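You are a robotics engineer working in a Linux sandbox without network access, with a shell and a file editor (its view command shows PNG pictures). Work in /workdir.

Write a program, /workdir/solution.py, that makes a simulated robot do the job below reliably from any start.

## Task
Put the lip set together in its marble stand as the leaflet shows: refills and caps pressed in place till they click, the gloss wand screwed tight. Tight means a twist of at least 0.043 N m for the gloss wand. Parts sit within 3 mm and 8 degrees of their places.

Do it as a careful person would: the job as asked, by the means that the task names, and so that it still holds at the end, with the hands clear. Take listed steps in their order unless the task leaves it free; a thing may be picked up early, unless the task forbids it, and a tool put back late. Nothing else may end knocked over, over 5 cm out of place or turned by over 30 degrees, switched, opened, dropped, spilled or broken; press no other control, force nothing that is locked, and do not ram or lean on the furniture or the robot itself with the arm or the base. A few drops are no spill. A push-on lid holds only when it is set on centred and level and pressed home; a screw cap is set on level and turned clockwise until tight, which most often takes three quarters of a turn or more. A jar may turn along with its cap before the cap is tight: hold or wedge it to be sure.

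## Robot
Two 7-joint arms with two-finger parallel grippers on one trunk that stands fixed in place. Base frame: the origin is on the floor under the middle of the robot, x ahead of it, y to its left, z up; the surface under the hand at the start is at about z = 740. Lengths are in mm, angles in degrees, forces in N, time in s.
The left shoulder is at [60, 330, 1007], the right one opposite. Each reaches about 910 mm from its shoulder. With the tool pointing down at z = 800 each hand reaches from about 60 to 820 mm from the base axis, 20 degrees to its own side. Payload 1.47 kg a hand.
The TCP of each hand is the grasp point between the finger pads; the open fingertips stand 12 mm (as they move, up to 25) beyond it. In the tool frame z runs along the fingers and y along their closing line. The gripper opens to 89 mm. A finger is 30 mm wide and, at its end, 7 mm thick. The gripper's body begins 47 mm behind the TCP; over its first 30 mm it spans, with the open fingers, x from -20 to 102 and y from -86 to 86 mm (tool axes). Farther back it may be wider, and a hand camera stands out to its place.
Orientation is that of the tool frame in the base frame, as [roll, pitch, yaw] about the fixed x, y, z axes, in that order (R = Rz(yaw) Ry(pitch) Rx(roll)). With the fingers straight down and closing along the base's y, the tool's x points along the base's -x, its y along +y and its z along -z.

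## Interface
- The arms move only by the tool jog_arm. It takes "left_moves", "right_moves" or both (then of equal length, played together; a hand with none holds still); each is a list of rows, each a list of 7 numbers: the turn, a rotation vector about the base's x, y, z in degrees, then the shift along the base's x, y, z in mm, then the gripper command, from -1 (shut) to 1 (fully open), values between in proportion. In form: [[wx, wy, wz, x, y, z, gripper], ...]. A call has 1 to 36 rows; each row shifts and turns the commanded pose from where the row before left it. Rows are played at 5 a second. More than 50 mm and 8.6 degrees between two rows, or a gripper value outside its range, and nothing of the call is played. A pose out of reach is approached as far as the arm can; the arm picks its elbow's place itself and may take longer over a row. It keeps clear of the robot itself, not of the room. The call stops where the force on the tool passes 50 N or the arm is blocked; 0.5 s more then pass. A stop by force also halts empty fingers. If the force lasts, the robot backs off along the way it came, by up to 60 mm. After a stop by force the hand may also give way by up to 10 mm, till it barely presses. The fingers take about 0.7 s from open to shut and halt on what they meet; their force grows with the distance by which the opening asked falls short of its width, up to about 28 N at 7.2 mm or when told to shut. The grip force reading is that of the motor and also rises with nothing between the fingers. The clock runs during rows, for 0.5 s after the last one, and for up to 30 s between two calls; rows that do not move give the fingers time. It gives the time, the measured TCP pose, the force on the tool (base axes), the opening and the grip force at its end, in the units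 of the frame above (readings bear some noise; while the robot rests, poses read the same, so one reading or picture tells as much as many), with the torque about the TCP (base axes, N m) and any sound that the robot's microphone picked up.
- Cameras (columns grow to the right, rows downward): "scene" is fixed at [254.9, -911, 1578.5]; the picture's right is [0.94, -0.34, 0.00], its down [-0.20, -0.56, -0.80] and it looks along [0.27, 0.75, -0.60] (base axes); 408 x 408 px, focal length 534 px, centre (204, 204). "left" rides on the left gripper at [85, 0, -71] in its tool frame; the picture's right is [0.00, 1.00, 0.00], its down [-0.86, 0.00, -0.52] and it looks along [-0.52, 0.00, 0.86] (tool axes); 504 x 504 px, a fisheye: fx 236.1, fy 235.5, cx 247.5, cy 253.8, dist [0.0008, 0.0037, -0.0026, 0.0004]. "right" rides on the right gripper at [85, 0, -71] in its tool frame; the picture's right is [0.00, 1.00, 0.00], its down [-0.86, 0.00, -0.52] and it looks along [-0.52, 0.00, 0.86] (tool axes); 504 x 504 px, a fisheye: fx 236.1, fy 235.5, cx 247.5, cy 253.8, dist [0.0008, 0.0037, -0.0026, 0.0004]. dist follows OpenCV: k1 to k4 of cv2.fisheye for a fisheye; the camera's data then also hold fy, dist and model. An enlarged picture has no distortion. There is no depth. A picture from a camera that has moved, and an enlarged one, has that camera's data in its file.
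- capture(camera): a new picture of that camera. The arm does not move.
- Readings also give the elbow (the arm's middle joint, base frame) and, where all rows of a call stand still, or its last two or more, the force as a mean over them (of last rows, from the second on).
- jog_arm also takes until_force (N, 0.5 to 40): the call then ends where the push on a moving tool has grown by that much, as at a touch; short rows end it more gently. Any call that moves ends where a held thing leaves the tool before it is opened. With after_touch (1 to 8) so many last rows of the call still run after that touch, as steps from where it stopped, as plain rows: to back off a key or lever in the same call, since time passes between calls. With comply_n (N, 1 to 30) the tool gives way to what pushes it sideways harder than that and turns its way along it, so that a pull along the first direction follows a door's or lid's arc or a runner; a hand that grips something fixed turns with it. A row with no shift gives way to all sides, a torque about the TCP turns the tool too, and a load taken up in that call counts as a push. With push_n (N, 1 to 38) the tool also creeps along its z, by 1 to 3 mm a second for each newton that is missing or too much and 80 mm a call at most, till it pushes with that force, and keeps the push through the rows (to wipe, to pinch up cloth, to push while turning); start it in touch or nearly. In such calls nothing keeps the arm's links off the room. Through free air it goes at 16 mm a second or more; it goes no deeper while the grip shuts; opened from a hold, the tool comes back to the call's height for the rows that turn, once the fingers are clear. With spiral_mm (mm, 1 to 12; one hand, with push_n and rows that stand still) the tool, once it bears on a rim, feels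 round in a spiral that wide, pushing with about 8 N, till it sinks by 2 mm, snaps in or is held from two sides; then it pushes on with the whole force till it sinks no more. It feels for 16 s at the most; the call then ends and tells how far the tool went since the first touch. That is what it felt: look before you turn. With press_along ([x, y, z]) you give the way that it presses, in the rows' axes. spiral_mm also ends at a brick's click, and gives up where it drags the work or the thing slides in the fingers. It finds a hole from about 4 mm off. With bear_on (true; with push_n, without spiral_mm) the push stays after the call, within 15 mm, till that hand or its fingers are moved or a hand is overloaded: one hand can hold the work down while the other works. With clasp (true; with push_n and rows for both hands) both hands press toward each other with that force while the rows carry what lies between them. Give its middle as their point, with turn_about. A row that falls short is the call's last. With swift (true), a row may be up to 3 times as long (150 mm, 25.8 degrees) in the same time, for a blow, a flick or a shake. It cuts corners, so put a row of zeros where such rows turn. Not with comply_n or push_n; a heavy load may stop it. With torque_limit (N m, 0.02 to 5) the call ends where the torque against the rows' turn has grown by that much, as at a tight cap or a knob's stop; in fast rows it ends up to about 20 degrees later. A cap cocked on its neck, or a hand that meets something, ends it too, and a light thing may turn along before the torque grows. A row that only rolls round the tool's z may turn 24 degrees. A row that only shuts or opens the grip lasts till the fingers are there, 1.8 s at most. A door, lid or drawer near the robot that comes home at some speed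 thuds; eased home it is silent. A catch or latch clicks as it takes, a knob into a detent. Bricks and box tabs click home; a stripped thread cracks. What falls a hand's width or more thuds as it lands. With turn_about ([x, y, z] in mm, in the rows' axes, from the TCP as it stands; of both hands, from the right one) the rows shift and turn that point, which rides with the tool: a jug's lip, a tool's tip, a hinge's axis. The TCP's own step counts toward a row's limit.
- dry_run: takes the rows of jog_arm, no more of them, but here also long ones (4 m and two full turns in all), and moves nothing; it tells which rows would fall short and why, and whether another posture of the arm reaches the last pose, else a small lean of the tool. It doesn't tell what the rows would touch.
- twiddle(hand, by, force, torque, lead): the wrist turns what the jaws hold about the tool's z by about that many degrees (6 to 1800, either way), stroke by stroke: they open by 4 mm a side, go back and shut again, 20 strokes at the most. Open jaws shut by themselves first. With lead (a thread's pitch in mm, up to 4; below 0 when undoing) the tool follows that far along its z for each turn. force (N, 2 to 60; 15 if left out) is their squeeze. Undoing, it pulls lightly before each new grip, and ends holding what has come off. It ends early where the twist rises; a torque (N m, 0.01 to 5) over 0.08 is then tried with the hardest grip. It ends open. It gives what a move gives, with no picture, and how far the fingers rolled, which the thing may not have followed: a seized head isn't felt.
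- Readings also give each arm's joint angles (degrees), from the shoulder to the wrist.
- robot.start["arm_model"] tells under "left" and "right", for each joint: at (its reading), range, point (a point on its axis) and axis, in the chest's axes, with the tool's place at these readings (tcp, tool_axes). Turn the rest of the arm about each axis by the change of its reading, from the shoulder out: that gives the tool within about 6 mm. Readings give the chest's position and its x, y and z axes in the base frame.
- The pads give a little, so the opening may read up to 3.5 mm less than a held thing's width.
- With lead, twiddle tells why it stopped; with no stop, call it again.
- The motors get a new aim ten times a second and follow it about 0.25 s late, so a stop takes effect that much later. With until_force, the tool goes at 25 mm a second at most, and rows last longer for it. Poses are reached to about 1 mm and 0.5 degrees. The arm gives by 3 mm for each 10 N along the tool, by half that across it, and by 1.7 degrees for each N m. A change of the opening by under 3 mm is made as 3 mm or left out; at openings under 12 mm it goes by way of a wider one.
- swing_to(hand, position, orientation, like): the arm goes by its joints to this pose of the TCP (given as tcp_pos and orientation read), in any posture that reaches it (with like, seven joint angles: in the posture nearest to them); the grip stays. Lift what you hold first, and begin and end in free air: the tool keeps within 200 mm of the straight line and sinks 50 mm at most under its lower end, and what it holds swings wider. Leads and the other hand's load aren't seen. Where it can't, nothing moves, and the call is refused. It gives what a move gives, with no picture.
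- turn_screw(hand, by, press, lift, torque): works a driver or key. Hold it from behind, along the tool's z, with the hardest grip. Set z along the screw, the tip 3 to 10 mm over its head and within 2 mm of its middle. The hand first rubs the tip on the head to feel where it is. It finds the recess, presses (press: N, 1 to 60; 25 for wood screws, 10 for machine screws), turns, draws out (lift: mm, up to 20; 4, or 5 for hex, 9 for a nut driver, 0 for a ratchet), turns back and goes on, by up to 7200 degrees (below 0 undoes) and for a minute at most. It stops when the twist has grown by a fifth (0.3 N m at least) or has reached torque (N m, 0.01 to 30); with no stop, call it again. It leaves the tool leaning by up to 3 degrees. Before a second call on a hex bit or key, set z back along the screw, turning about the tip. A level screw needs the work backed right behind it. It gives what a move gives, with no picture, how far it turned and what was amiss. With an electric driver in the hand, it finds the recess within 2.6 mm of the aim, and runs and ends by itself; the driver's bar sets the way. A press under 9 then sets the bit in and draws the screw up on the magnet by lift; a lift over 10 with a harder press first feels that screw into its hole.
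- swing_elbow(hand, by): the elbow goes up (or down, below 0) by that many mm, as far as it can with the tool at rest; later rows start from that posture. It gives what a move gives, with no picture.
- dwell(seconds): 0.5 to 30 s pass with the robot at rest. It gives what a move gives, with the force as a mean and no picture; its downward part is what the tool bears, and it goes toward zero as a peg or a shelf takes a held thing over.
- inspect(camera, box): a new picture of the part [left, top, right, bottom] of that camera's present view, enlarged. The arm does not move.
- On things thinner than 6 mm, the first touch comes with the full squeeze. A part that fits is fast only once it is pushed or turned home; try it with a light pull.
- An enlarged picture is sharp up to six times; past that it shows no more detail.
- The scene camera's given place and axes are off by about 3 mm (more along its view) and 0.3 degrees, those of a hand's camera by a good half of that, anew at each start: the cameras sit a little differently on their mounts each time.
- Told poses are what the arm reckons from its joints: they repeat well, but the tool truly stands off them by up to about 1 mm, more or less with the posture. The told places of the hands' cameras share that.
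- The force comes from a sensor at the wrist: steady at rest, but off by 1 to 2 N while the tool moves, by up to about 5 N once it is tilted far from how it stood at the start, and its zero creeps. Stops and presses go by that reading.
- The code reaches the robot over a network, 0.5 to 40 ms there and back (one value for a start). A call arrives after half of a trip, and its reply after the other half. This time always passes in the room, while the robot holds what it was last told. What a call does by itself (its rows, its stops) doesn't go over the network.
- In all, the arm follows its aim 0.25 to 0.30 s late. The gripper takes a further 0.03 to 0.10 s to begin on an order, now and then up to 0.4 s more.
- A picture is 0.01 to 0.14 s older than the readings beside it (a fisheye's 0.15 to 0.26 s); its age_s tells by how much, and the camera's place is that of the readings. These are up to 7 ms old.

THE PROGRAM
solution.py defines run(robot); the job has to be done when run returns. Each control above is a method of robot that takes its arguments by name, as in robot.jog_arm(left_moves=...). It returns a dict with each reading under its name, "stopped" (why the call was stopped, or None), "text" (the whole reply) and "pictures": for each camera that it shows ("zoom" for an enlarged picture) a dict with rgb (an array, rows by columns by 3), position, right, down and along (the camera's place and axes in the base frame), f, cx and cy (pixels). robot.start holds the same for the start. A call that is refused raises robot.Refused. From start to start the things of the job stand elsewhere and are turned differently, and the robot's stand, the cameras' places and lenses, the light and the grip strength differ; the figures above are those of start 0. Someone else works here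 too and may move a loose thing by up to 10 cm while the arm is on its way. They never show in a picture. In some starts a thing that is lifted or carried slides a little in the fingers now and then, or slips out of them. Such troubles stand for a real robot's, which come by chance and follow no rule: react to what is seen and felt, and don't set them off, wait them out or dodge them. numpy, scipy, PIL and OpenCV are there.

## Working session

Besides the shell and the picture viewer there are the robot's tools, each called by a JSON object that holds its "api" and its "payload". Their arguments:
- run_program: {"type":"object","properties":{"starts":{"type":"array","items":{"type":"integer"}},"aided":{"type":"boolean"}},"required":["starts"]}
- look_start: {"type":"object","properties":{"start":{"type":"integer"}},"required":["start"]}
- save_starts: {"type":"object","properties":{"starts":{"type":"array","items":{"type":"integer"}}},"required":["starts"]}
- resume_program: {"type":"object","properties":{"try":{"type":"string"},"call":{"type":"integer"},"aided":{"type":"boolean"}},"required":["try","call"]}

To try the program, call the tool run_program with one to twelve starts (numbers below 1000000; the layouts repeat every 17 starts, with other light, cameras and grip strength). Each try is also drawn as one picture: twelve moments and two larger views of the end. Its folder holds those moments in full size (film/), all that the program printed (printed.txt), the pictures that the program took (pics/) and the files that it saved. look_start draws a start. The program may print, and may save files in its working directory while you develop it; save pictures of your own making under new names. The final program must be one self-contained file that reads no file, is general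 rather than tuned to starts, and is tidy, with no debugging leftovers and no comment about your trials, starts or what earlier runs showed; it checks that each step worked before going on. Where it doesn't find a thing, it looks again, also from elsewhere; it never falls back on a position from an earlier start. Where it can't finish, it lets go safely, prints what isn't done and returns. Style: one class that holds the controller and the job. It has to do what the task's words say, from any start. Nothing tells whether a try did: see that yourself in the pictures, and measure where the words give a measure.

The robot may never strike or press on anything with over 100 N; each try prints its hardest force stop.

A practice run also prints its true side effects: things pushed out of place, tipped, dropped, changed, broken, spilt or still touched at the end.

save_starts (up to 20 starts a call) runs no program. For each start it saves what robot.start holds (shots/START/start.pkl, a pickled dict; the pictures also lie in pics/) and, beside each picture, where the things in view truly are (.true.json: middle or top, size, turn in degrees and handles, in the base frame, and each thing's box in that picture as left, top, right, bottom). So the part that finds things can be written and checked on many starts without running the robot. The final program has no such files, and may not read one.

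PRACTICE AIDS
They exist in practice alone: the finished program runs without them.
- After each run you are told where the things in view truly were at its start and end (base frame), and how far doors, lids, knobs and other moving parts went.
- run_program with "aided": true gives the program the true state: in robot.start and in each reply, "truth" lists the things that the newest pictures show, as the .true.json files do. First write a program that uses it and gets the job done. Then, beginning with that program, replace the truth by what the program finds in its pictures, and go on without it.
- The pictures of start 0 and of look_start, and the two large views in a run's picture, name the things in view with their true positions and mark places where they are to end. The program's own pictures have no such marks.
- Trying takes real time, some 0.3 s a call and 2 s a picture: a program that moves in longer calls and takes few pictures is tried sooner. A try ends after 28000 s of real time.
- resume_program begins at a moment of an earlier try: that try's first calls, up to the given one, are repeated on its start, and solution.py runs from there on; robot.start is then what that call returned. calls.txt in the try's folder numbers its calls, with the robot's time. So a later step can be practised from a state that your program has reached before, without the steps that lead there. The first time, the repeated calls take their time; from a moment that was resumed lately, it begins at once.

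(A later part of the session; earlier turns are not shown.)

View /workdir/pics/m1.png

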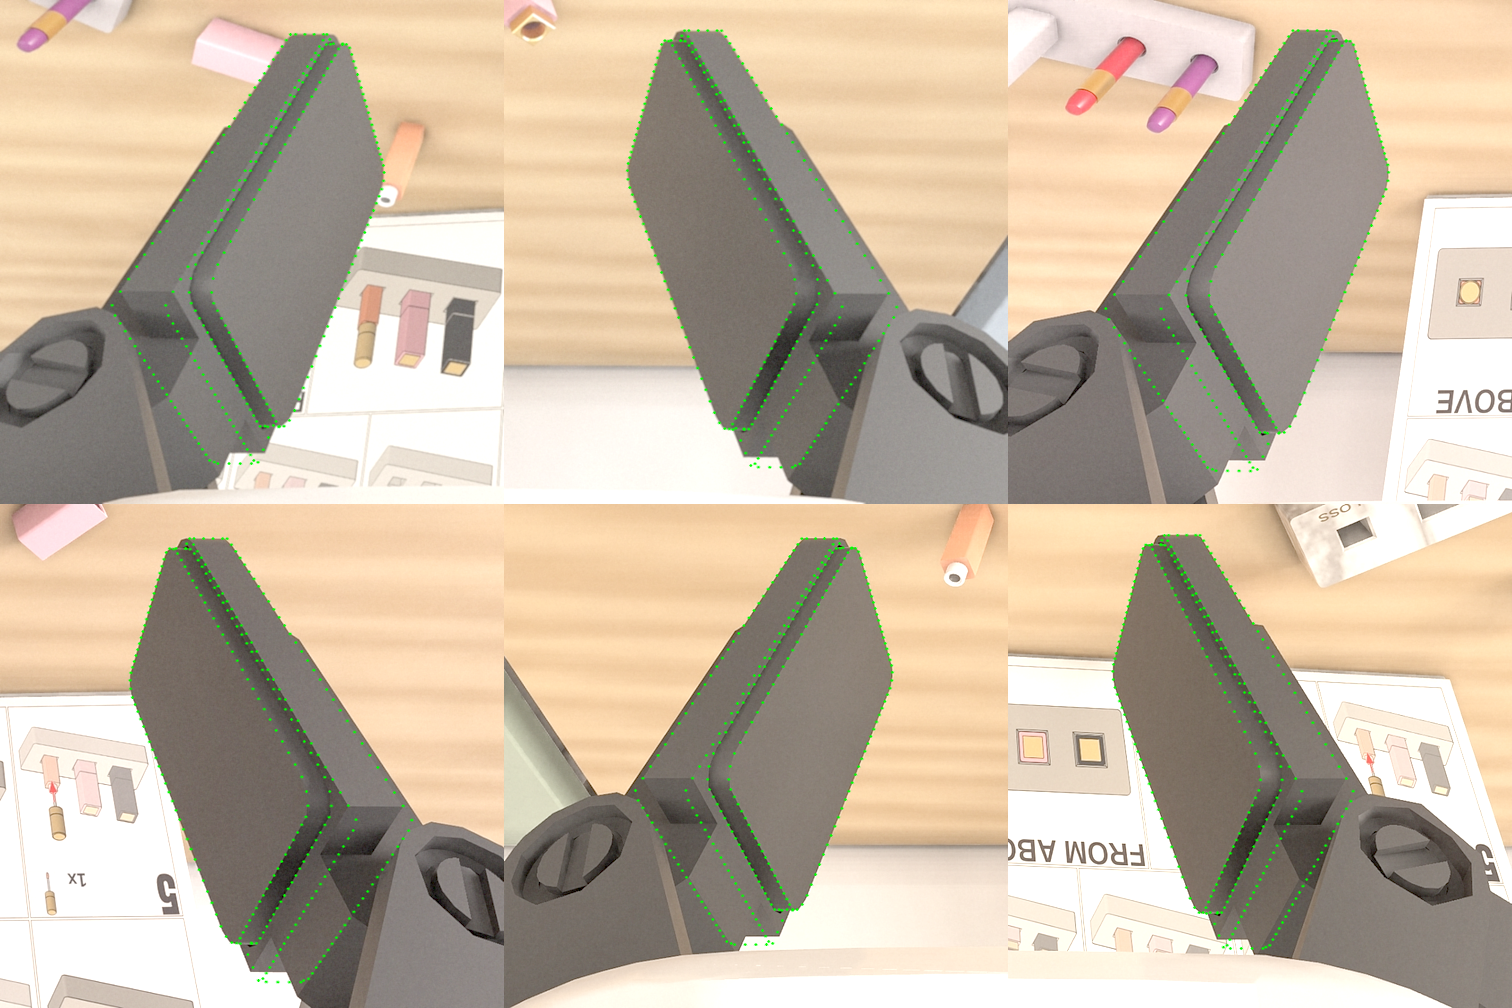

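```bash
cd /workdir/src; wc -l *.py; cat a_head.py a2_things.py
```

```text
  110 a2_things.py
  154 a3_fit.py
  173 a_head.py
   25 b_init.py
  181 c_motion.py
   54 d_camera.py
   67 e_see.py
   48 x_collect.py
    8 x_fing.py
  820 total
"""Puts the lip set together in its marble stand, in the leaflet's order.

Lengths are in mm, angles in degrees and forces in N. A pose is a 4 x 4 matrix in the base
frame; most helpers also take stacks of poses. A thing's own frame lies in the middle of its
foot, with z along its length.
"""
from types import SimpleNamespace as Record

import cv2
import numpy as np
from scipy.spatial.transform import Rotation

TABLE = 740.0
HANDS = {'left': 1, 'right': -1}
FULL_OPENING = 89.0
WRIST_BACK = 247.0
MAP_CORNER, MAP_CELL = np.array([160, -760]), 4
MAP = MAP_CORNER + MAP_CELL * np.dstack(np.meshgrid(np.arange(270), np.arange(380)))


def body(*rings, x=0.0, soft=()):
    """A stack of rings: height, half size, corner radius and the colour of the surface that follows.

    The rings numbered in `soft` show no edge in a picture.
    """
    sizes = np.array([(z, *np.broadcast_to(half, 2), radius) for z, half, radius, _ in rings], float)
    return Record(x=x, rings=sizes, colours=[ring[3] for ring in rings],
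                  sharp=[number not in soft for number in range(len(rings))])


def bore(floor, top, half, radius, chamfer, x=0.0):
    """A hole with a chamfered mouth."""
    mouth = radius + chamfer if radius else 0
    return body((floor, half, radius, 'hole'), (top - chamfer, half, radius, 'hole'),
                (top, half + chamfer, mouth, 'hole'), x=x, soft=[0])


def shape_of(kind, c):
    """The solid bodies and the holes of a kind of thing whose main colour is c."""
    return {
        'fingers': ([body((low, (19, 15), 2, c), (low + 2, (19, 15), 2, c), x=-8) for low in (-46.4, 44.4)]
                    + [body((low, (21, 16), 2, c), (low + 5, (21, 16), 2, c), x=-9) for low in (-51.4, 46.4)], []),
        'leaflet': ([body((0, (210, 1), 0, c), (325, (210, 1), 0, c))], []),
        'stand': ([body((0, (85, 36), 4, c), (26, (85, 36), 4, c))],
                  [bore(8, 26, half, 0, 1.5, x) for x, half in ((-52, 12.85), (0, 12.85), (52, 9.35))]),
        'holder': ([body((0, (75, 28), 4, c), (16, (75, 28), 4, c)),
                    body((16, 12, 3, c), (62, 12, 3, c), x=48)],
                   [bore(4, 16, 7.5, 7.5, 1, x) for x in (-52, -8)]),
        'case': ([body((0, 12.5, 2, c), (34, 12.5, 2, c), (34, 9.75, 0, 'gold'), (43, 9.75, 0, 'gold'),
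                       (44, 8.75, 0, 'gold'))], [bore(8, 44, 7.35, 7.35, 1)]),
        'cap': ([body((0, 12.5, 2, c), (48, 12.5, 2, c), (48, 9, 0, 'gold'))],
                [body((0, 10.1, 0, 'hole'), (45, 10.1, 0, 'hole'), soft=[1])]),
        'tube': ([body((0, 9, 2, c), (58, 9, 2, c), (58, 6, 6, 'grey'), (65, 6, 6, 'grey'))],
                 [bore(20, 65, 3.5, 3.5, 1.1)]),
        'refill': ([body((0, 7, 7, c), (38, 7, 7, 'gold'), (53, 7, 7, c), (53, 6, 6, c), (62, 6, 6, c),
                         (67.5, 3.5, 3.5, c), soft=[4, 5])], []),
        'wand': ([body((0, 2, 2, 'orange'), (10, 2, 2, 'grey'), (43, 2, 2, 'gold'), (43, 9.5, 9.5, 'gold'),
                       (80, 9.5, 9.5, 'gold'), (81, 8.5, 8.5, 'gold'))], []),
    }[kind]


# Poses

def shift(x=0.0, y=0.0, z=0.0):
    """Poses that only shift."""
    x, y, z = np.broadcast_arrays(x, y, z)
    poses = np.zeros(x.shape + (4, 4)) + np.eye(4)
    poses[..., :3, 3] = np.stack([x, y, z], -1)
    return poses


def turn(x=0.0, y=0.0, z=0.0):
    """Poses that only turn, by a rotation vector."""
    vector = np.stack(np.broadcast_arrays(x, y, z), -1)
    poses = shift(np.zeros(vector.shape[:-1]))
    matrices = Rotation.from_rotvec(vector.reshape(-1, 3), degrees=True).as_matrix()
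    poses[..., :3, :3] = matrices.reshape(vector.shape[:-1] + (3, 3))
    return poses


def pose_from(position, rotation):
    pose = shift(*position)
    pose[:3, :3] = rotation
    return pose


def apply(poses, points):
    """Points of a frame, as seen from outside it."""
    return points @ np.swapaxes(poses[..., :3, :3], -1, -2) + poses[..., None, :3, 3]


def difference(start, end):
    """The turn and the shift, in base axes, that lead from one pose to another."""
    rotation = end[..., :3, :3] @ np.swapaxes(start[..., :3, :3], -1, -2)
    return Rotation.from_matrix(rotation).as_rotvec(degrees=True), end[..., :3, 3] - start[..., :3, 3]


def apart(start, end):
    """By how many degrees and mm two poses differ."""
    return [np.linalg.norm(part, axis=-1) for part in difference(start, end)]


def lean(poses):
    """The angle between a pose's z axis and the vertical."""
    return np.degrees(np.arccos(np.clip(poses[..., 2, 2], -1, 1)))


def combinations(*values):
    """Every combination of the values, as one flat array for each."""
    return [grid.ravel() for grid in np.meshgrid(*values, indexing='ij')]


def pointing(heading, tilt):
    """The tool pointing down with its camera opposite the heading; a tilt swings the fingers that way."""
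    return turn(z=heading) @ turn(y=180 - np.asarray(tilt, float))


inv = np.linalg.inv


# Boxes, as (poses, half sizes), stand in for solid things when room is checked.

def boxes_from(limits):
    limits = np.array(limits, float).reshape(-1, 3, 2)
    return shift(*limits.mean(2).T), np.abs(limits[..., 1] - limits[..., 0]) / 2


def joined(*groups):
    return tuple(np.concatenate(parts) for parts in zip(*groups))


def gap(first, second):
    """A lower bound of the distance between two sets of boxes; the first may be a stack of sets."""
    (a, a_half), (b, b_half) = first, second
    relative = inv(a)[..., None, :3, :] @ b
    rotation, offset = relative[..., :3], relative[..., 3]
    spread = np.abs(rotation)
    along_a = np.abs(offset) - a_half[:, None] - np.einsum('...bij,bj->...bi', spread, b_half)
    along_b = (np.abs(np.einsum('...ij,...i->...j', rotation, offset)) - b_half
               - np.einsum('...abij,ai->...abj', spread, a_half))
    return np.maximum(along_a, along_b).max(-1).min((-1, -2))


def ray_lengths(origin, directions, boxes):
    """How far each ray runs till it meets each box."""
    lengths = []
    for inverse, half in zip(inv(boxes[0]), boxes[1]):
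        start, way = apply(inverse, origin[None]).T, inverse[:3, :3] @ directions.T + 1e-9
        near = ((-np.sign(way) * half[:, None] - start) / way).max(0)
        far = ((np.sign(way) * half[:, None] - start) / way).min(0)
        lengths.append(np.where((near < far) & (near > 0), near, np.inf))
    return np.array(lengths)


def fingertip(opening):
    """How far the fingers reach beyond the tool point; they swing on 55 mm links."""
    return np.sqrt(55 ** 2 - (opening / 2 - 9) ** 2) - 30


def finger_boxes(opening):
    y, tip = opening / 2, fingertip(opening)
    finger = [(-16, 16, y, y + 7, tip - 42, tip), (-8, 8, y + 7, y + 13, tip - 42, tip - 10),
              (-15, 15, y + 2, y + 21, tip - 56, tip - 36), (-15, 15, 12, y + 34, -50, tip - 52)]
    return boxes_from(finger + [(a, b, -c, -d, e, f) for a, b, c, d, e, f in finger])


def housing_boxes():
    poses, halves = boxes_from([(-20, 22, -54, 54, -80, -47), (-8, 8, -86, 86, -90, -44),
                                (-36, 36, -54, 54, -160, -80), (-56, -32, -25, 25, -120, -84),
                                (-45, 45, -45, 45, -290, -160), (30, 80, -6, 6, -128, -90)])
    camera = shift(92, 0, -83) @ turn(y=-31)
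    return joined((poses, halves), (camera[None], np.array([[13.0, 14, 13]])))


# Things

THINGS = [('leaflet', 'leaflet', 'grey'), ('stand', 'stand', 'grey'), ('holder', 'holder', 'grey'),
          ('red refill', 'refill', 'red'), ('plum refill', 'refill', 'plum'), ('wand', 'wand', 'gold'),
          ('tube', 'tube', 'orange'), ('black cap', 'cap', 'black'), ('black case', 'case', 'black'),
          ('pink cap', 'cap', 'pink'), ('pink case', 'case', 'pink')]


def outline(solid, ring, spacing):
    """Evenly spaced points round a ring, their outward normals and the length that each stands for."""
    z, half, radius = ring[0], ring[1:3], max(ring[3], 0.01)
    angles = np.radians(np.add.outer([0, 90, 180, 270], np.linspace(0, 90, 13))).ravel()
    normals = np.c_[np.cos(angles), np.sin(angles)]
    points = np.repeat([[1, 1], [-1, 1], [-1, -1], [1, -1]], 13, 0) * (half - radius) + radius * normals
    loop = np.c_[points + (solid.x, 0), np.full(len(points), z), normals, np.zeros(len(points))]
    loop = np.r_[loop, loop[:1]]
    run = np.r_[0, np.cumsum(np.linalg.norm(np.diff(loop[:, :2], axis=0), axis=1))]
    count = 4 * max(2, round(run[-1] / spacing / 4))
    places = (np.arange(count) + 0.5) * run[-1] / count
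    samples = np.stack([np.interp(places, run, column) for column in loop.T], 1)
    return samples[:, :3], unit(samples[:, 3:]), run[-1] / count


def within(solids, points, margin=0.0):
    """Which points lie inside one of the bodies, once these are grown by a margin."""
    inside = np.zeros(points.shape[:-1], bool)
    for solid in solids:
        z, heights = points[..., 2], solid.rings[:, 0]
        half_x, half_y, radius = (np.interp(z, heights, column) for column in solid.rings.T[1:])
        x, y = np.abs(points[..., 0] - solid.x) - half_x + radius, np.abs(points[..., 1]) - half_y + radius
        distance = np.hypot(np.maximum(x, 0), np.maximum(y, 0)) + np.minimum(np.maximum(x, y), 0) - radius
        inside |= (distance < margin) & (z > heights[0] - margin) & (z < heights[-1] + margin)
    return inside


def surface(solids, holes, spacing):
    """Patches that cover a thing: their middles, their normals scaled by area, and their colours."""
    patches = []
    for solid in solids:
        ends = solid.rings[[0, -1]]
        middles = np.maximum(ends - np.outer(ends[:, 1:3].min(1), [0, 1, 1, 1]), 0)
        rings = np.r_[middles[:1], solid.rings, middles[1:]]
        for low, high, colour in zip(rings, rings[1:], solid.colours[:1] + solid.colours):
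            rise, growth = (high - low)[:2]
            count = int(np.ceil(np.hypot(rise, growth) / spacing))
            for share in (np.arange(count) + 0.5) / max(count, 1):
                points, normals, length = outline(solid, low + share * (high - low), spacing)
                areas = (normals * rise - (0, 0, growth)) * length / count
                patches.append((points, areas, np.where(within(holes, points, 0.1), 'hole', colour)))
    points, areas, colours = joined(*patches)
    bare = ~within(solids, points + 0.5 * unit(areas))
    return points[bare], areas[bare], colours[bare]


def new_thing(name, kind, colour):
    solids, holes = shape_of(kind, colour)
    limits = []
    for solid in solids:
        for (low, x, y, _), (high, *_) in zip(solid.rings, solid.rings[1:]):
            if high > low:
                limits.append((solid.x - x, solid.x + x, -y, y, low, high))
    height = max(limit[5] for limit in limits)
    size = max(height, 2 * limits[0][1])
    return Record(name=name, kind=kind, colour=colour, solids=solids, holes=holes, boxes=boxes_from(limits),
                  height=height, size=size, surface=surface(solids, holes, size / 14),
                  pose=None, parent=None, hand=None)


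def lowest(thing, poses):
    """The height of a thing's lowest point at each pose."""
    boxes = poses[..., None, :, :] @ thing.boxes[0]
    return (boxes[..., 2, 3] - (np.abs(boxes[..., 2, :3]) * thing.boxes[1]).sum(-1)).min(-1)


def view_of(picture):
    axes = np.transpose([picture['right'], picture['down'], picture['along']])
    return Record(rgb=picture['rgb'], pose=pose_from(picture['position'], Rotation.from_matrix(axes).as_matrix()),
                  focal=np.array([picture['f'], picture.get('fy', picture['f'])]),
                  centre=np.array([picture['cx'], picture['cy']]) - 0.5, fisheye=picture.get('model') == 'fisheye')


def project(view, points):
    """The columns and rows at which a picture shows points of the base frame."""
    local = (points - view.pose[:3, 3]) @ view.pose[:3, :3]
    if view.fisheye:
        radius = np.hypot(local[..., 0], local[..., 1]) + 1e-9
        scale = np.arctan2(radius, local[..., 2]) / radius
    else:
        scale = 1 / np.maximum(local[..., 2], 1)
    return view.centre + view.focal * local[..., :2] * scale[..., None]


def sight_lines(view, pixels):
    """The directions in which a picture's pixels look."""
    plane = (pixels - view.centre) / view.focal
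    if view.fisheye:
        angle = np.linalg.norm(plane, axis=-1, keepdims=True)
        return np.c_[unit(plane) * np.sin(angle), np.cos(angle)] @ view.pose[:3, :3].T
    return unit(np.c_[plane, np.ones(len(plane))]) @ view.pose[:3, :3].T


def sample(image, pixels):
    """An image's values at these places; zero outside it."""
    return cv2.remap(image, pixels.astype(np.float32), None, cv2.INTER_LINEAR)


def unit(vectors):
    return vectors / (np.linalg.norm(vectors, axis=-1, keepdims=True) + 1e-9)
```

```bash
cd /workdir/src; cat a3_fit.py b_init.py
```

```text
# Colours are told by log(red / green), log(blue / green) and darkness, each relative to the wood.

SHADES = {'wood': [(0, 0, 0), (0.03, 0, 0.1)], 'grey': [(-0.16, 0.26, 0)],
          'black': [(-0.18, 0.28, 0.5), (0, 0.03, 0.5)], 'pink': [(0.13, 0.34, 0), (0.23, 0.33, 0.2)],
          'orange': [(0.33, -0.04, 0)], 'red': [(0.8, 0.3, 0.1)], 'plum': [(0.37, 0.65, 0.1)],
          'gold': [(0.02, -0.18, 0), (0.2, -0.45, 0.1)]}


def colour_evidence(rgb, wood):
    """For each colour an image that runs from -1 (another colour) to 1 (this one)."""
    level = np.log((cv2.GaussianBlur(rgb.astype(np.float32), (0, 0), 0.6) + 8) / (wood + 8)).astype(np.float32)
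    darkness = -level.mean(2)
    features = (level[..., 0] - level[..., 1], level[..., 2] - level[..., 1], np.clip(darkness - 0.55, 0, 0.5))
    distances = {colour: np.sqrt(np.min([sum((f - s) ** 2 for f, s in zip(features, shade)) for shade in shades], 0))
                 for colour, shades in SHADES.items()}
    best, second = np.partition(list(distances.values()), 1, axis=0)[:2]
    evidence = {colour: np.clip(8 * (np.where(distance == best, second, best) - distance), -1, 1)
                for colour, distance in distances.items()}
    evidence['hole'] = np.minimum(np.clip(3 * (darkness - 0.35), -1, 1), -evidence['gold'])
    return evidence


def votes_for(colour, views, height):
    """A map of how well the pictures agree on a colour at some height over the table, from 0 to 2."""
    points = np.dstack([MAP, np.full(MAP.shape[:2], TABLE + height)])
    votes, voters = 0, 1.0
    for view in views:
        pixels = project(view, points)
        shown = np.linalg.norm(points - view.pose[:3, 3], axis=2) < sample(view.unclaimed, pixels)
        votes, voters = votes + shown * (sample(view.evidence[colour], pixels) + 1), voters + shown
    return votes / voters


def nudged(poses, steps, pivot):
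    """Poses shifted and turned by steps (x, y, z and a rotation vector) about a point of their own."""
    centre = shift(*np.moveaxis(apply(poses, pivot[None])[..., 0, :], -1, 0))
    steps = np.moveaxis(steps, -1, 0)
    return shift(*steps[:3]) @ centre @ turn(*steps[3:]) @ inv(centre) @ poses


def colour_match(thing, poses, views):
    """How much of the thing's surface, in square mm, the pictures confirm at each pose, and of how much."""
    points, areas, colours = thing.surface
    points, areas = apply(poses, points), areas @ np.swapaxes(poses[:, :3, :3], 1, 2)
    score, total = 0, 1e-6
    for view in views:
        sight = view.pose[:3, 3] - points
        distance = np.sqrt(np.einsum('npi,npi->np', sight, sight))
        pixels = project(view, points)
        usual = view.pose[2, 3] - TABLE
        weight = np.maximum(np.einsum('npi,npi->np', areas, sight), 0) * usual ** 2 / distance ** 3
        weight *= distance < sample(view.unclaimed, pixels)
        for colour in set(colours):
            chosen = colours == colour
            score = score + (weight[:, chosen] * sample(view.evidence[colour], pixels[:, chosen])).sum(1)
        total = total + weight.sum(1)
    return score, total


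def match_colours(thing, poses, views, spread, rounds=9):
    """Improves several guesses side by side by shrinking random steps; gives the best and its score."""
    random, pivot = np.random.default_rng(0), np.array([0, 0, thing.height / 2])
    for stage in range(rounds):
        steps = random.normal(size=(len(poses), max(24, 160 // len(poses)), 6)) * spread * 0.72 ** stage
        steps[:, 0] = 0
        tries = nudged(poses[:, None], steps, pivot)
        scores = colour_match(thing, tries.reshape(-1, 4, 4), views)[0].reshape(len(poses), -1)
        order = np.argsort(-scores.max(1))[:max(4, int(0.6 * len(poses)))]
        poses = tries[order, scores.argmax(1)[order]]
    return poses[0], scores.max()


def edge_lines(thing, eye):
    """Points on a thing's rims and on its contours as seen from the eye, and the directions of these lines."""
    lines, spacing = [], min(thing.size / 40, 2.5)
    for solid in thing.solids + thing.holes:
        for ring in solid.rings[solid.sharp]:
            points, normals, _ = outline(solid, ring, spacing)
            lines.append((points, np.cross((0, 0, 1), normals)))
    for solid in thing.solids:
        for low, high in zip(solid.rings, solid.rings[1:]):
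            heights = np.arange(low[0] + spacing / 2, high[0], spacing) if low[1] == high[1] else []
            for side in (-1, 1):
                point = np.array([solid.x, 0.0])
                for _ in range(4):
                    normal = side * unit((eye[:2] - point)[::-1] * (1, -1))
                    point = (solid.x, 0) + np.sign(normal) * (low[1:3] - low[3]) + low[3] * normal
                points = np.c_[np.tile(point, (len(heights), 1)), heights]
                lines.append((points, 0 * points + (0, 0, 1)))
    return joined(*lines)


def visible_edges(thing, pose, view):
    eye = apply(inv(pose), view.pose[None, :3, 3])[0]
    points, directions = edge_lines(thing, eye)
    beams = points + unit(eye - points) * np.arange(0.7, 70, 1.5)[:, None, None]
    hidden = (within(thing.solids, beams, -0.1) & ~within(thing.holes, beams, 0.1)).any(0)
    depth = sample(view.depth, project(view, apply(pose, points))[None])[0]
    shown = ~hidden & (np.linalg.norm(points - eye, axis=1) < depth)
    return points[shown], directions[shown]


def edge_profiles(thing, pose, views, reach, moves):
    """Across each expected edge: the contrast within `reach` mm, and how each move shifts the edge."""
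    offsets, profiles = np.linspace(-reach, reach, 41), []
    for view in views:
        points, directions = visible_edges(thing, pose, view)
        if len(points) == 0:
            continue
        placed = apply(pose, points)
        pixels = project(view, placed)
        across = unit(project(view, apply(pose, points + 0.1 * directions)) - pixels)[:, ::-1] * (1, -1)
        zoom = view.focal[0] / np.linalg.norm(placed - view.pose[:3, 3], axis=1)
        places = pixels[:, None] + (across * zoom[:, None])[:, None] * offsets[:, None]
        slope = sum(sample(image, places) * across[:, axis, None, None] for axis, image in enumerate(view.slopes))
        effects = ((project(view, apply(moves, points)) - pixels) * across).sum(2) / zoom
        profiles.append((np.linalg.norm(slope, axis=2), effects.T))
    return (offsets, *joined(*profiles)) if profiles else (offsets, [], [])


def match_edges(thing, pose, views, spread, axes=np.eye(3)):
    """Draws a pose onto the pictures' edges; `spread` is its doubt along and round the given axes.

    Gives the pose and the share of the expected edges that were found there.
    """
    random, pivot, gone = np.random.default_rng(0), np.array([0, 0, thing.height / 2]), np.zeros(6)
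    basis = np.kron(np.eye(2), axes.T) * np.array(spread, float)[:, None]
    widest = 2.5 * max(*spread[:3], np.radians(max(spread[3:])) * thing.size / 3)
    for reach in (widest, widest / 2, 1.0, 0.6, 0.5):
        offsets, contrast, effects = edge_profiles(thing, pose, views, reach, nudged(pose, 0.01 * basis, pivot))
        if len(contrast) < 30:
            return pose, 0.0
        effects, strength, rows = effects / 0.01, contrast / (contrast + 0.02), np.arange(len(contrast))
        peaks = (contrast > np.roll(contrast, 1, 1)) & (contrast >= np.roll(contrast, -1, 1)) & (contrast > 0.008)
        peaks[:, [0, -1]] = False
        step = np.zeros(6)
        if reach > 1:
            width = np.eye(6) * reach / widest
            for _ in range(10):
                tries = step + random.normal(size=(300, 6)) @ width
                columns = np.interp(tries @ effects.T, offsets, np.arange(len(offsets)))
                scores = sample(strength, np.stack(np.broadcast_arrays(columns, rows), -1)).mean(1)
                best = tries[np.argsort(0.002 * ((tries + gone) ** 2).sum(1) - scores)[:25]]
                step, width = best.mean(0), np.linalg.cholesky(1.3 * np.cov(best.T) + 1e-6 * np.eye(6)).T
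        else:
            column = (peaks * strength * np.exp(-(offsets / reach) ** 2)).argmax(1)
            weight, found = (peaks * strength)[rows, column], offsets[column]
            for _ in range(6):
                trust = weight / (1 + ((effects @ step - found) / 0.15) ** 2) / 0.4 ** 2
                step = np.linalg.solve(effects.T * trust @ effects + np.eye(6), effects.T @ (trust * found) - gone)
        pose, gone = nudged(pose, step @ basis, pivot), gone + step
    return pose, np.mean((weight > 0) & (np.abs(effects @ step - found) < 0.3))


class LipSetJob:
    """Finds the parts with the hand cameras and assembles them."""

    def __init__(self, robot):
        self.robot = robot
        self.state = robot.start
        self.sounds = []
        self.working = None
        self.tabletop = None
        self.arms = {hand: self.load_arm(hand) for hand in HANDS}
        self.aim = {hand: self.tool(hand) for hand in HANDS}
        self.grip = {hand: 1.0 for hand in HANDS}
        self.cameras = {hand: self.load_camera(hand) for hand in HANDS}
        self.things = {name: new_thing(name, kind, colour) for name, kind, colour in THINGS}

    def where(self, thing):
        """A thing's pose; its own record counts from the hand or the thing that carries it."""
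        if thing.hand:
            return self.tool(thing.hand) @ thing.pose
        return thing.pose if thing.parent is None else self.where(thing.parent) @ thing.pose

    def load(self, hand):
        return next((thing for thing in self.things.values() if thing.hand == hand), None)
```

```bash
cd /workdir/src; cat c_motion.py
```

```text
    # Arm model

    def load_arm(self, hand):
        start = self.robot.start
        chest = pose_from(start['chest position'], np.transpose(start['chest axes']))
        model = start['arm_model'][hand]
        axes = np.array(model['axis']) @ chest[:3, :3].T
        tool = chest @ pose_from(model['tcp'], np.transpose(model['tool_axes']))
        tool[:3, :3] = Rotation.from_matrix(tool[:3, :3]).as_matrix()
        return Record(at=np.array(model['at']), limits=np.array(model['range']), tool=tool,
                      axes=axes / np.linalg.norm(axes, axis=1, keepdims=True),
                      points=apply(chest, np.array(model['point'])))

    def forward(self, hand, joints):
        """Tool poses, joint axes and joint places for a stack of joint angles."""
        arm = self.arms[hand]
        carried, axes, points = shift(np.zeros(len(joints))), [], []
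        for axis, point, angles in zip(arm.axes, arm.points, (joints - arm.at).T):
            axes.append(carried[:, :3, :3] @ axis)
            points.append(carried[:, :3, :3] @ point + carried[:, :3, 3])
            carried = carried @ shift(*point) @ turn(*np.outer(axis, angles)) @ shift(*-point)
        return carried @ arm.tool, np.stack(axes, 1), np.stack(points, 1)

    def inverse(self, hand, poses, near=None):
        """Joint angles for each pose, elbow up or `near` given ones, and what they have to spare."""
        arm = self.arms[hand]
        if near is None:
            toward = poses[:, :3, 3] - WRIST_BACK * poses[:, :3, 2] - arm.points[0]
            joints, elbow = np.tile([0.0, 30, 0, 90, 0, 70, 0], (len(poses), 1)), 0
            joints[:, 0] = np.degrees(np.arctan2(toward[:, 1], toward[:, 0])) * arm.axes[0, 2]
            tools, axes, _ = self.forward(hand, joints)
            roll = np.einsum('nji,nj->ni', tools[:, :3, :3], poses[:, :3, 0])
            joints[:, 6] = np.degrees(np.arctan2(roll[:, 1], roll[:, 0])) * (axes[:, 6] * tools[:, :3, 2]).sum(1)
        else:
            joints = near + np.zeros((len(poses), 7))
            elbow = self.forward(hand, joints)[1][:, 3, 2]
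        for _ in range(24):
            tools, axes, points = self.forward(hand, joints)
            turns, shifts = difference(tools, poses)
            error = np.c_[shifts / 300, np.radians(turns), 0.3 * (elbow - axes[:, 3, 2])]
            elbow_roll = 0.3 * np.cross(axes, axes[:, 3:4])[..., 2:] * (np.arange(7) < 3)[:, None]
            jacobian = np.concatenate([np.cross(axes, tools[:, None, :3, 3] - points) / 300, axes, elbow_roll], 2)
            damped = jacobian.transpose(0, 2, 1) @ jacobian + 0.002 * np.eye(7)
            step = (jacobian @ np.linalg.solve(damped, error[..., None]))[..., 0]
            joints += np.degrees(step / np.maximum(1, np.abs(step).max(1, keepdims=True) / 0.5))
        if near is None:
            joints = (joints + 180) % 360 - 180
        spare_turn = np.minimum(joints - arm.limits[:, 0], arm.limits[:, 1] - joints).min(1) - 10
        spare_reach = 636 - np.linalg.norm(points[:, 5] - arm.points[0], axis=1)
        found = np.abs(error[:, :6]).max(1) < 0.005
        return joints, np.where(found, np.minimum(spare_turn, spare_reach), -1)

    def joints(self, hand):
        return np.array(self.state[f'{hand}_joint angles'], float)

    def tool(self, hand):
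        rotation = Rotation.from_euler('xyz', self.state[f'{hand}_orientation'], degrees=True)
        return pose_from(self.state[f'{hand}_tcp_pos'], rotation.as_matrix())

    def opening(self, hand):
        return self.state[f'{hand}_width']

    # Free room

    def obstacles(self, without=()):
        """The table and everything that is known to stand on it."""
        table = boxes_from([(200, 1500, -1500, 1500, TABLE - 100, TABLE)])
        return joined(table, *[(self.where(thing) @ thing.boxes[0], thing.boxes[1])
                               for thing in self.things.values()
                               if thing.pose is not None and not thing.hand and thing not in without])

    def room(self, poses, opening, obstacles, load=None):
        """The room left round the hand and its load at each pose, beyond a margin for the housing."""
        housing = housing_boxes()
        boxes = [finger_boxes(opening), (housing[0], housing[1] + 5)]
        if load:
            boxes.append((load.pose @ load.boxes[0], load.boxes[1]))
        own, halves = joined(*boxes)
        return gap((poses[:, None] @ own, halves), obstacles)

    def arm_room(self, hand, joints, obstacles):
        """The room left round the forearm and the wrist."""
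        points = self.forward(hand, joints)[2]
        centres = np.stack([points[:, 3] + share * (points[:, 5] - points[:, 3]) for share in (0, 0.35, 0.7, 1)], 1)
        return gap((shift(*np.moveaxis(centres, -1, 0)), np.full((4, 3), 60.0)), obstacles)

    # Moves

    def call(self, control, **arguments):
        self.state = getattr(self.robot, control)(**arguments)
        self.sounds.append(str(self.state.get('heard', '')))
        return not self.state['stopped']

    def rows(self, hand, poses):
        chain = np.concatenate([self.aim[hand][None], poses])
        turns, shifts = difference(chain[:-1], chain[1:])
        rows = np.c_[turns, shifts, np.full(len(poses), self.grip[hand])].tolist()
        return [{f'{hand}_moves': rows[first:first + 36]} for first in range(0, len(rows), 36)]

    def follow(self, hand, poses, **options):
        """Takes the tool through the poses, one a row. False if something stopped it."""
        done = all(self.call('jog_arm', **rows, **options) for rows in self.rows(hand, poses))
        strayed = apart(self.tool(hand), poses[-1])[1] > 8
        self.aim[hand] = poses[-1] if done and not strayed and 'push_n' not in options else self.tool(hand)
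        return done

    def slide(self, hand, goal, step=20.0, **options):
        """Moves the tool in a straight line, by at most `step` a row."""
        start = self.aim[hand]
        rotation, offset = difference(start, goal)
        count = int(max(np.linalg.norm(rotation) / 6, np.linalg.norm(offset) / step)) + 1
        shares = np.arange(1, count + 1) / count
        poses = turn(*np.outer(rotation, shares)) @ pose_from((0, 0, 0), start[:3, :3])
        poses[:, :3, 3] = start[:3, 3] + np.outer(shares, offset)
        return self.follow(hand, poses, **options)

    def rise(self, hand, by, **options):
        return self.slide(hand, shift(z=by) @ self.aim[hand], **options)

    def set_opening(self, hand, opening):
        grip = np.clip(2 * opening / FULL_OPENING - 1, -1, 1)
        if grip != self.grip[hand]:
            self.grip[hand] = grip
            self.follow(hand, self.aim[hand][None])

    def lifted(self, hand, poses, by):
        """The poses raised, and drawn toward the shoulder where they would leave the arm's reach."""
        def wrist(tools):
            return tools[..., :3, 3] - WRIST_BACK * tools[..., :3, 2] - self.arms[hand].points[0]
        raised = shift(z=by) @ poses
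        reach = np.maximum(np.linalg.norm(wrist(poses), axis=-1), 640)
        offset = wrist(raised)
        allowed = np.sqrt(np.maximum(reach ** 2 - offset[..., 2] ** 2, 1))
        excess = np.maximum(1 - allowed / np.linalg.norm(offset[..., :2], axis=-1), 0)
        return shift(-excess * offset[..., 0], -excess * offset[..., 1]) @ raised

    def swing(self, hand, goal, joints):
        angles = Rotation.from_matrix(goal[:3, :3]).as_euler('xyz', degrees=True)
        try:
            done = self.call('swing_to', hand=hand, position=goal[:3, 3].tolist(), orientation=angles.tolist(),
                             like=joints.tolist())
        except self.robot.Refused:
            return False
        self.aim[hand] = goal if done else self.tool(hand)
        return done

    def travel(self, hand, goal):
        """Takes the hand to a pose by its joints, going up first and down last as far as that needs."""
        self.clear_way(hand)
        obstacles = self.obstacles()
        for height in (0, 40, 80, 130, 200, 280):
            ends = np.array([self.aim[hand], goal])
            ends = self.lifted(hand, ends, np.maximum(ends[:, 2, 3].min() + height - ends[:, 2, 3], 0))
            first = self.inverse(hand, ends[:1], self.joints(hand))[0][0]
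            last = self.inverse(hand, ends[1:], self.inverse(hand, goal[None])[0])[0][0]
            tools = self.forward(hand, np.linspace(first, last, 30))[0]
            if self.room(tools, self.opening(hand), obstacles, self.load(hand)).min() < 25:
                continue
            if self.reposition(hand, ends[0]) and self.swing(hand, ends[1], last):
                return self.reposition(hand, goal)
            if self.state['stopped']:
                break
        return False

    def reposition(self, hand, goal):
        return apart(self.aim[hand], goal)[1] < 1 or self.slide(hand, goal, 30)

    def clear_way(self, hand):
        """Sends the other arm out to its side."""
        other = next(name for name in HANDS if name != hand)
        if self.working != hand:
            self.working = other
            self.park(other)
            self.working = hand

    def park(self, hand):
        side = HANDS[hand]
        goal = shift(330, 520 * side, TABLE + 310) @ pointing(180 + 30 * side, 0)
        if apart(self.aim[hand], goal)[1] > 10:
            self.travel(hand, goal)
```

```bash
cd /workdir/src; cat d_camera.py e_see.py
```

```text
    # Pictures

    def load_camera(self, hand):
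        """Where a camera sits on its hand, and how it renders the table's wood."""
        view = view_of(self.robot.start['pictures'][hand])
        x, y = combinations(np.arange(380, 640, 10), np.arange(60, 400, 10) * HANDS[hand])
        wood = np.median(sample(view.rgb, project(view, np.c_[x, y, 0 * x + TABLE])[None])[0], 0)
        return Record(lens=view, mount=inv(self.tool(hand)) @ view.pose, correction=np.eye(4), wood=wood)

    def picture(self, hand, point=None, radius=None):
        """The hand camera's whole view, or the surroundings of a point enlarged."""
        self.call('dwell', seconds=0.5)
        camera = self.cameras[hand]
        if point is None:
            return self.develop(hand, view_of(self.robot.capture(camera=hand)['pictures'][hand]))
        camera.lens.pose = self.tool(hand) @ camera.mount
        half = np.clip(camera.lens.focal[0] * radius / np.linalg.norm(point - camera.lens.pose[:3, 3]), 42, 115)
        middle = np.clip(project(camera.lens, point), half, len(camera.lens.rgb) - half)
        box = np.r_[middle - half, middle + half].round().astype(int).tolist()
        return self.develop(hand, view_of(self.robot.inspect(camera=hand, box=box)['pictures']['zoom']))

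    def develop(self, hand, view):
        """Adds to a picture what the fits work on: its colours, its slopes and the corrected viewpoint."""
        camera = self.cameras[hand]
        view.tool, view.opening = view.pose @ inv(camera.mount), self.opening(hand)
        view.pose = view.pose @ camera.correction
        view.evidence = colour_evidence(view.rgb, camera.wood)
        smooth = cv2.GaussianBlur(np.sqrt(view.rgb / camera.wood.mean()).astype(np.float32), (0, 0), 1.1)
        view.slopes = [cv2.Sobel(smooth, -1, *order, scale=1 / 8) for order in ((1, 0), (0, 1))]
        view.depth = np.full(view.rgb.shape[:2], 2000, np.float32)
        return view

    def go_and_face(self, point, distance, toward, hands=HANDS, target=None):
        """Brings a hand to where its camera sees the point from about the direction `toward`."""
        obstacles = self.obstacles()
        screens = self.obstacles(without=[target])
        headings, tilts = combinations(np.arange(0, 360, 20), (-25, -10, 0, 10, 25, 40))
        poses = shift(*point) @ pointing(headings, tilts) @ shift(z=-distance)
        roomy = self.room(poses, FULL_OPENING, obstacles) > 26
        choices = []
        for hand in hands:
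            joints, spare = self.inverse(hand, poses)
            sight = unit((poses @ self.cameras[hand].mount)[:, :3, 3] - point)
            hidden = ray_lengths(point, sight, screens).min(0) < distance
            cost = (np.degrees(np.arccos(np.clip(sight @ unit(np.array(toward, float)), -1, 1))) + 60 * hidden
                    + 0.03 * np.abs(joints - self.joints(hand)).max(1) + 12 * (hand != self.working))
            usable = roomy & (spare > 0) & (self.arm_room(hand, joints, obstacles) > 10)
            choices += [(cost[i], hand, poses[i]) for i in np.flatnonzero(usable)]
        for _, hand, pose in sorted(choices, key=lambda choice: choice[0])[:3]:
            if self.travel(hand, pose):
                self.set_opening(hand, FULL_OPENING)
                return hand
        return None

    # Seeing

    def prepare(self, views, thing):
        """Notes in each picture how far it sees past everything else that is known."""
        others = [other for other in self.things.values() if other is not thing and other.pose is not None]
        for view in views:
            size = len(view.rgb)
            pixels = np.transpose(combinations(*[np.arange(1.5, size, 4)] * 2))[:, ::-1]
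            eye, lines = view.pose[:3, 3], sight_lines(view, pixels)
            own, halves = joined(finger_boxes(view.opening), housing_boxes())
            blind = np.isfinite(ray_lengths(eye, lines, (view.tool @ own[:-1], halves[:-1])).min(0))
            if view.fisheye:
                blind |= (lines @ view.pose[:3, 2] < 0.52) | (lines @ view.tool[:3, 0] < -0.8)
            depth, claimed = np.where(blind, 0, 2000.0), blind.copy()
            if self.tabletop is not None:
                landing = eye[:2] + lines[:, :2] * (eye[2] - TABLE) / np.maximum(-lines[:, 2:], 1e-3)
                claimed |= sample(self.tabletop, (landing[None] - MAP_CORNER) / MAP_CELL)[0] < 1
            for other in others:
                lengths = ray_lengths(eye, lines, (self.where(other) @ other.boxes[0], other.boxes[1])).min(0)
                depth = np.minimum(depth, lengths + 3)
                if other.kind not in ('stand', 'holder') or thing.colour == 'grey':
                    claimed |= np.isfinite(lengths)
            view.depth, view.unclaimed = (
                cv2.resize(cv2.erode(image.reshape(size // 4, -1).astype(np.float32), None), (size, size),
                           interpolation=cv2.INTER_NEAREST) for image in (depth, depth * ~claimed))

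    def resting_poses(self, thing, spots):
        """The ways in which a thing can rest on the table, with its middle over each spot."""
        headings = np.arange(0, 360, 30)
        if thing.kind == 'leaflet':
            poses = turn(z=[-110, -90, -70]) @ turn(x=-36)
        elif thing.colour == 'grey':
            poses = turn(z=headings)
        else:
            ends = turn(z=[0, 30, 60]) @ turn(y=[[0], [180]])
            poses = np.r_[ends.reshape(-1, 4, 4), turn(z=headings) @ turn(y=90)]
        poses = poses @ shift(z=-thing.height / 2)
        poses = shift(z=TABLE - lowest(thing, poses)) @ poses
        return (shift(*np.transpose(spots))[:, None] @ poses).reshape(-1, 4, 4)

    def find_tabletop(self, views):
        """Maps the table's top, so that nothing beside it is taken for a part."""
        self.prepare(views, self.things['leaflet'])
        wood = cv2.morphologyEx(np.uint8(votes_for('wood', views, 0) > 0.8), cv2.MORPH_OPEN, np.ones((7, 7)))
        largest = max(cv2.findContours(wood, cv2.RETR_EXTERNAL, cv2.CHAIN_APPROX_SIMPLE)[0], key=cv2.contourArea)
        corners = cv2.boxPoints(cv2.minAreaRect(largest)).astype(np.int32)
        self.tabletop = cv2.erode(cv2.fillConvexPoly(np.zeros(wood.shape, np.float32), corners, 1), np.ones((7, 7)))

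    def likely_spots(self, thing, views, count):
        """The places on the table over which the pictures agree best on the thing's colour."""
        heights = [60] if thing.kind == 'leaflet' else [12, 35]
        votes = np.max([cv2.GaussianBlur(votes_for(thing.colour, views, height), (0, 0), thing.size / 30)
                        for height in heights], 0) * self.tabletop
        spots = []
        while len(spots) < count and (not spots or votes.max() > 0.15):
            spots.append(MAP[np.unravel_index(votes.argmax(), votes.shape)])
            votes[np.linalg.norm(MAP - spots[-1], axis=2) < 0.7 * thing.size] = 0
        return spots

    def guesses(self, thing, views):
        """Where wide pictures may show a thing, the likeliest pose first."""
        self.prepare(views, thing)
        reach = thing.size / 7
        found = [match_colours(thing, self.resting_poses(thing, [spot]), views, (reach, reach, 0, 0, 0, 12))
                 for spot in self.likely_spots(thing, views, 3)]
        return [pose for pose, score in sorted(found, key=lambda guess: -guess[1]) if score > 0]
```

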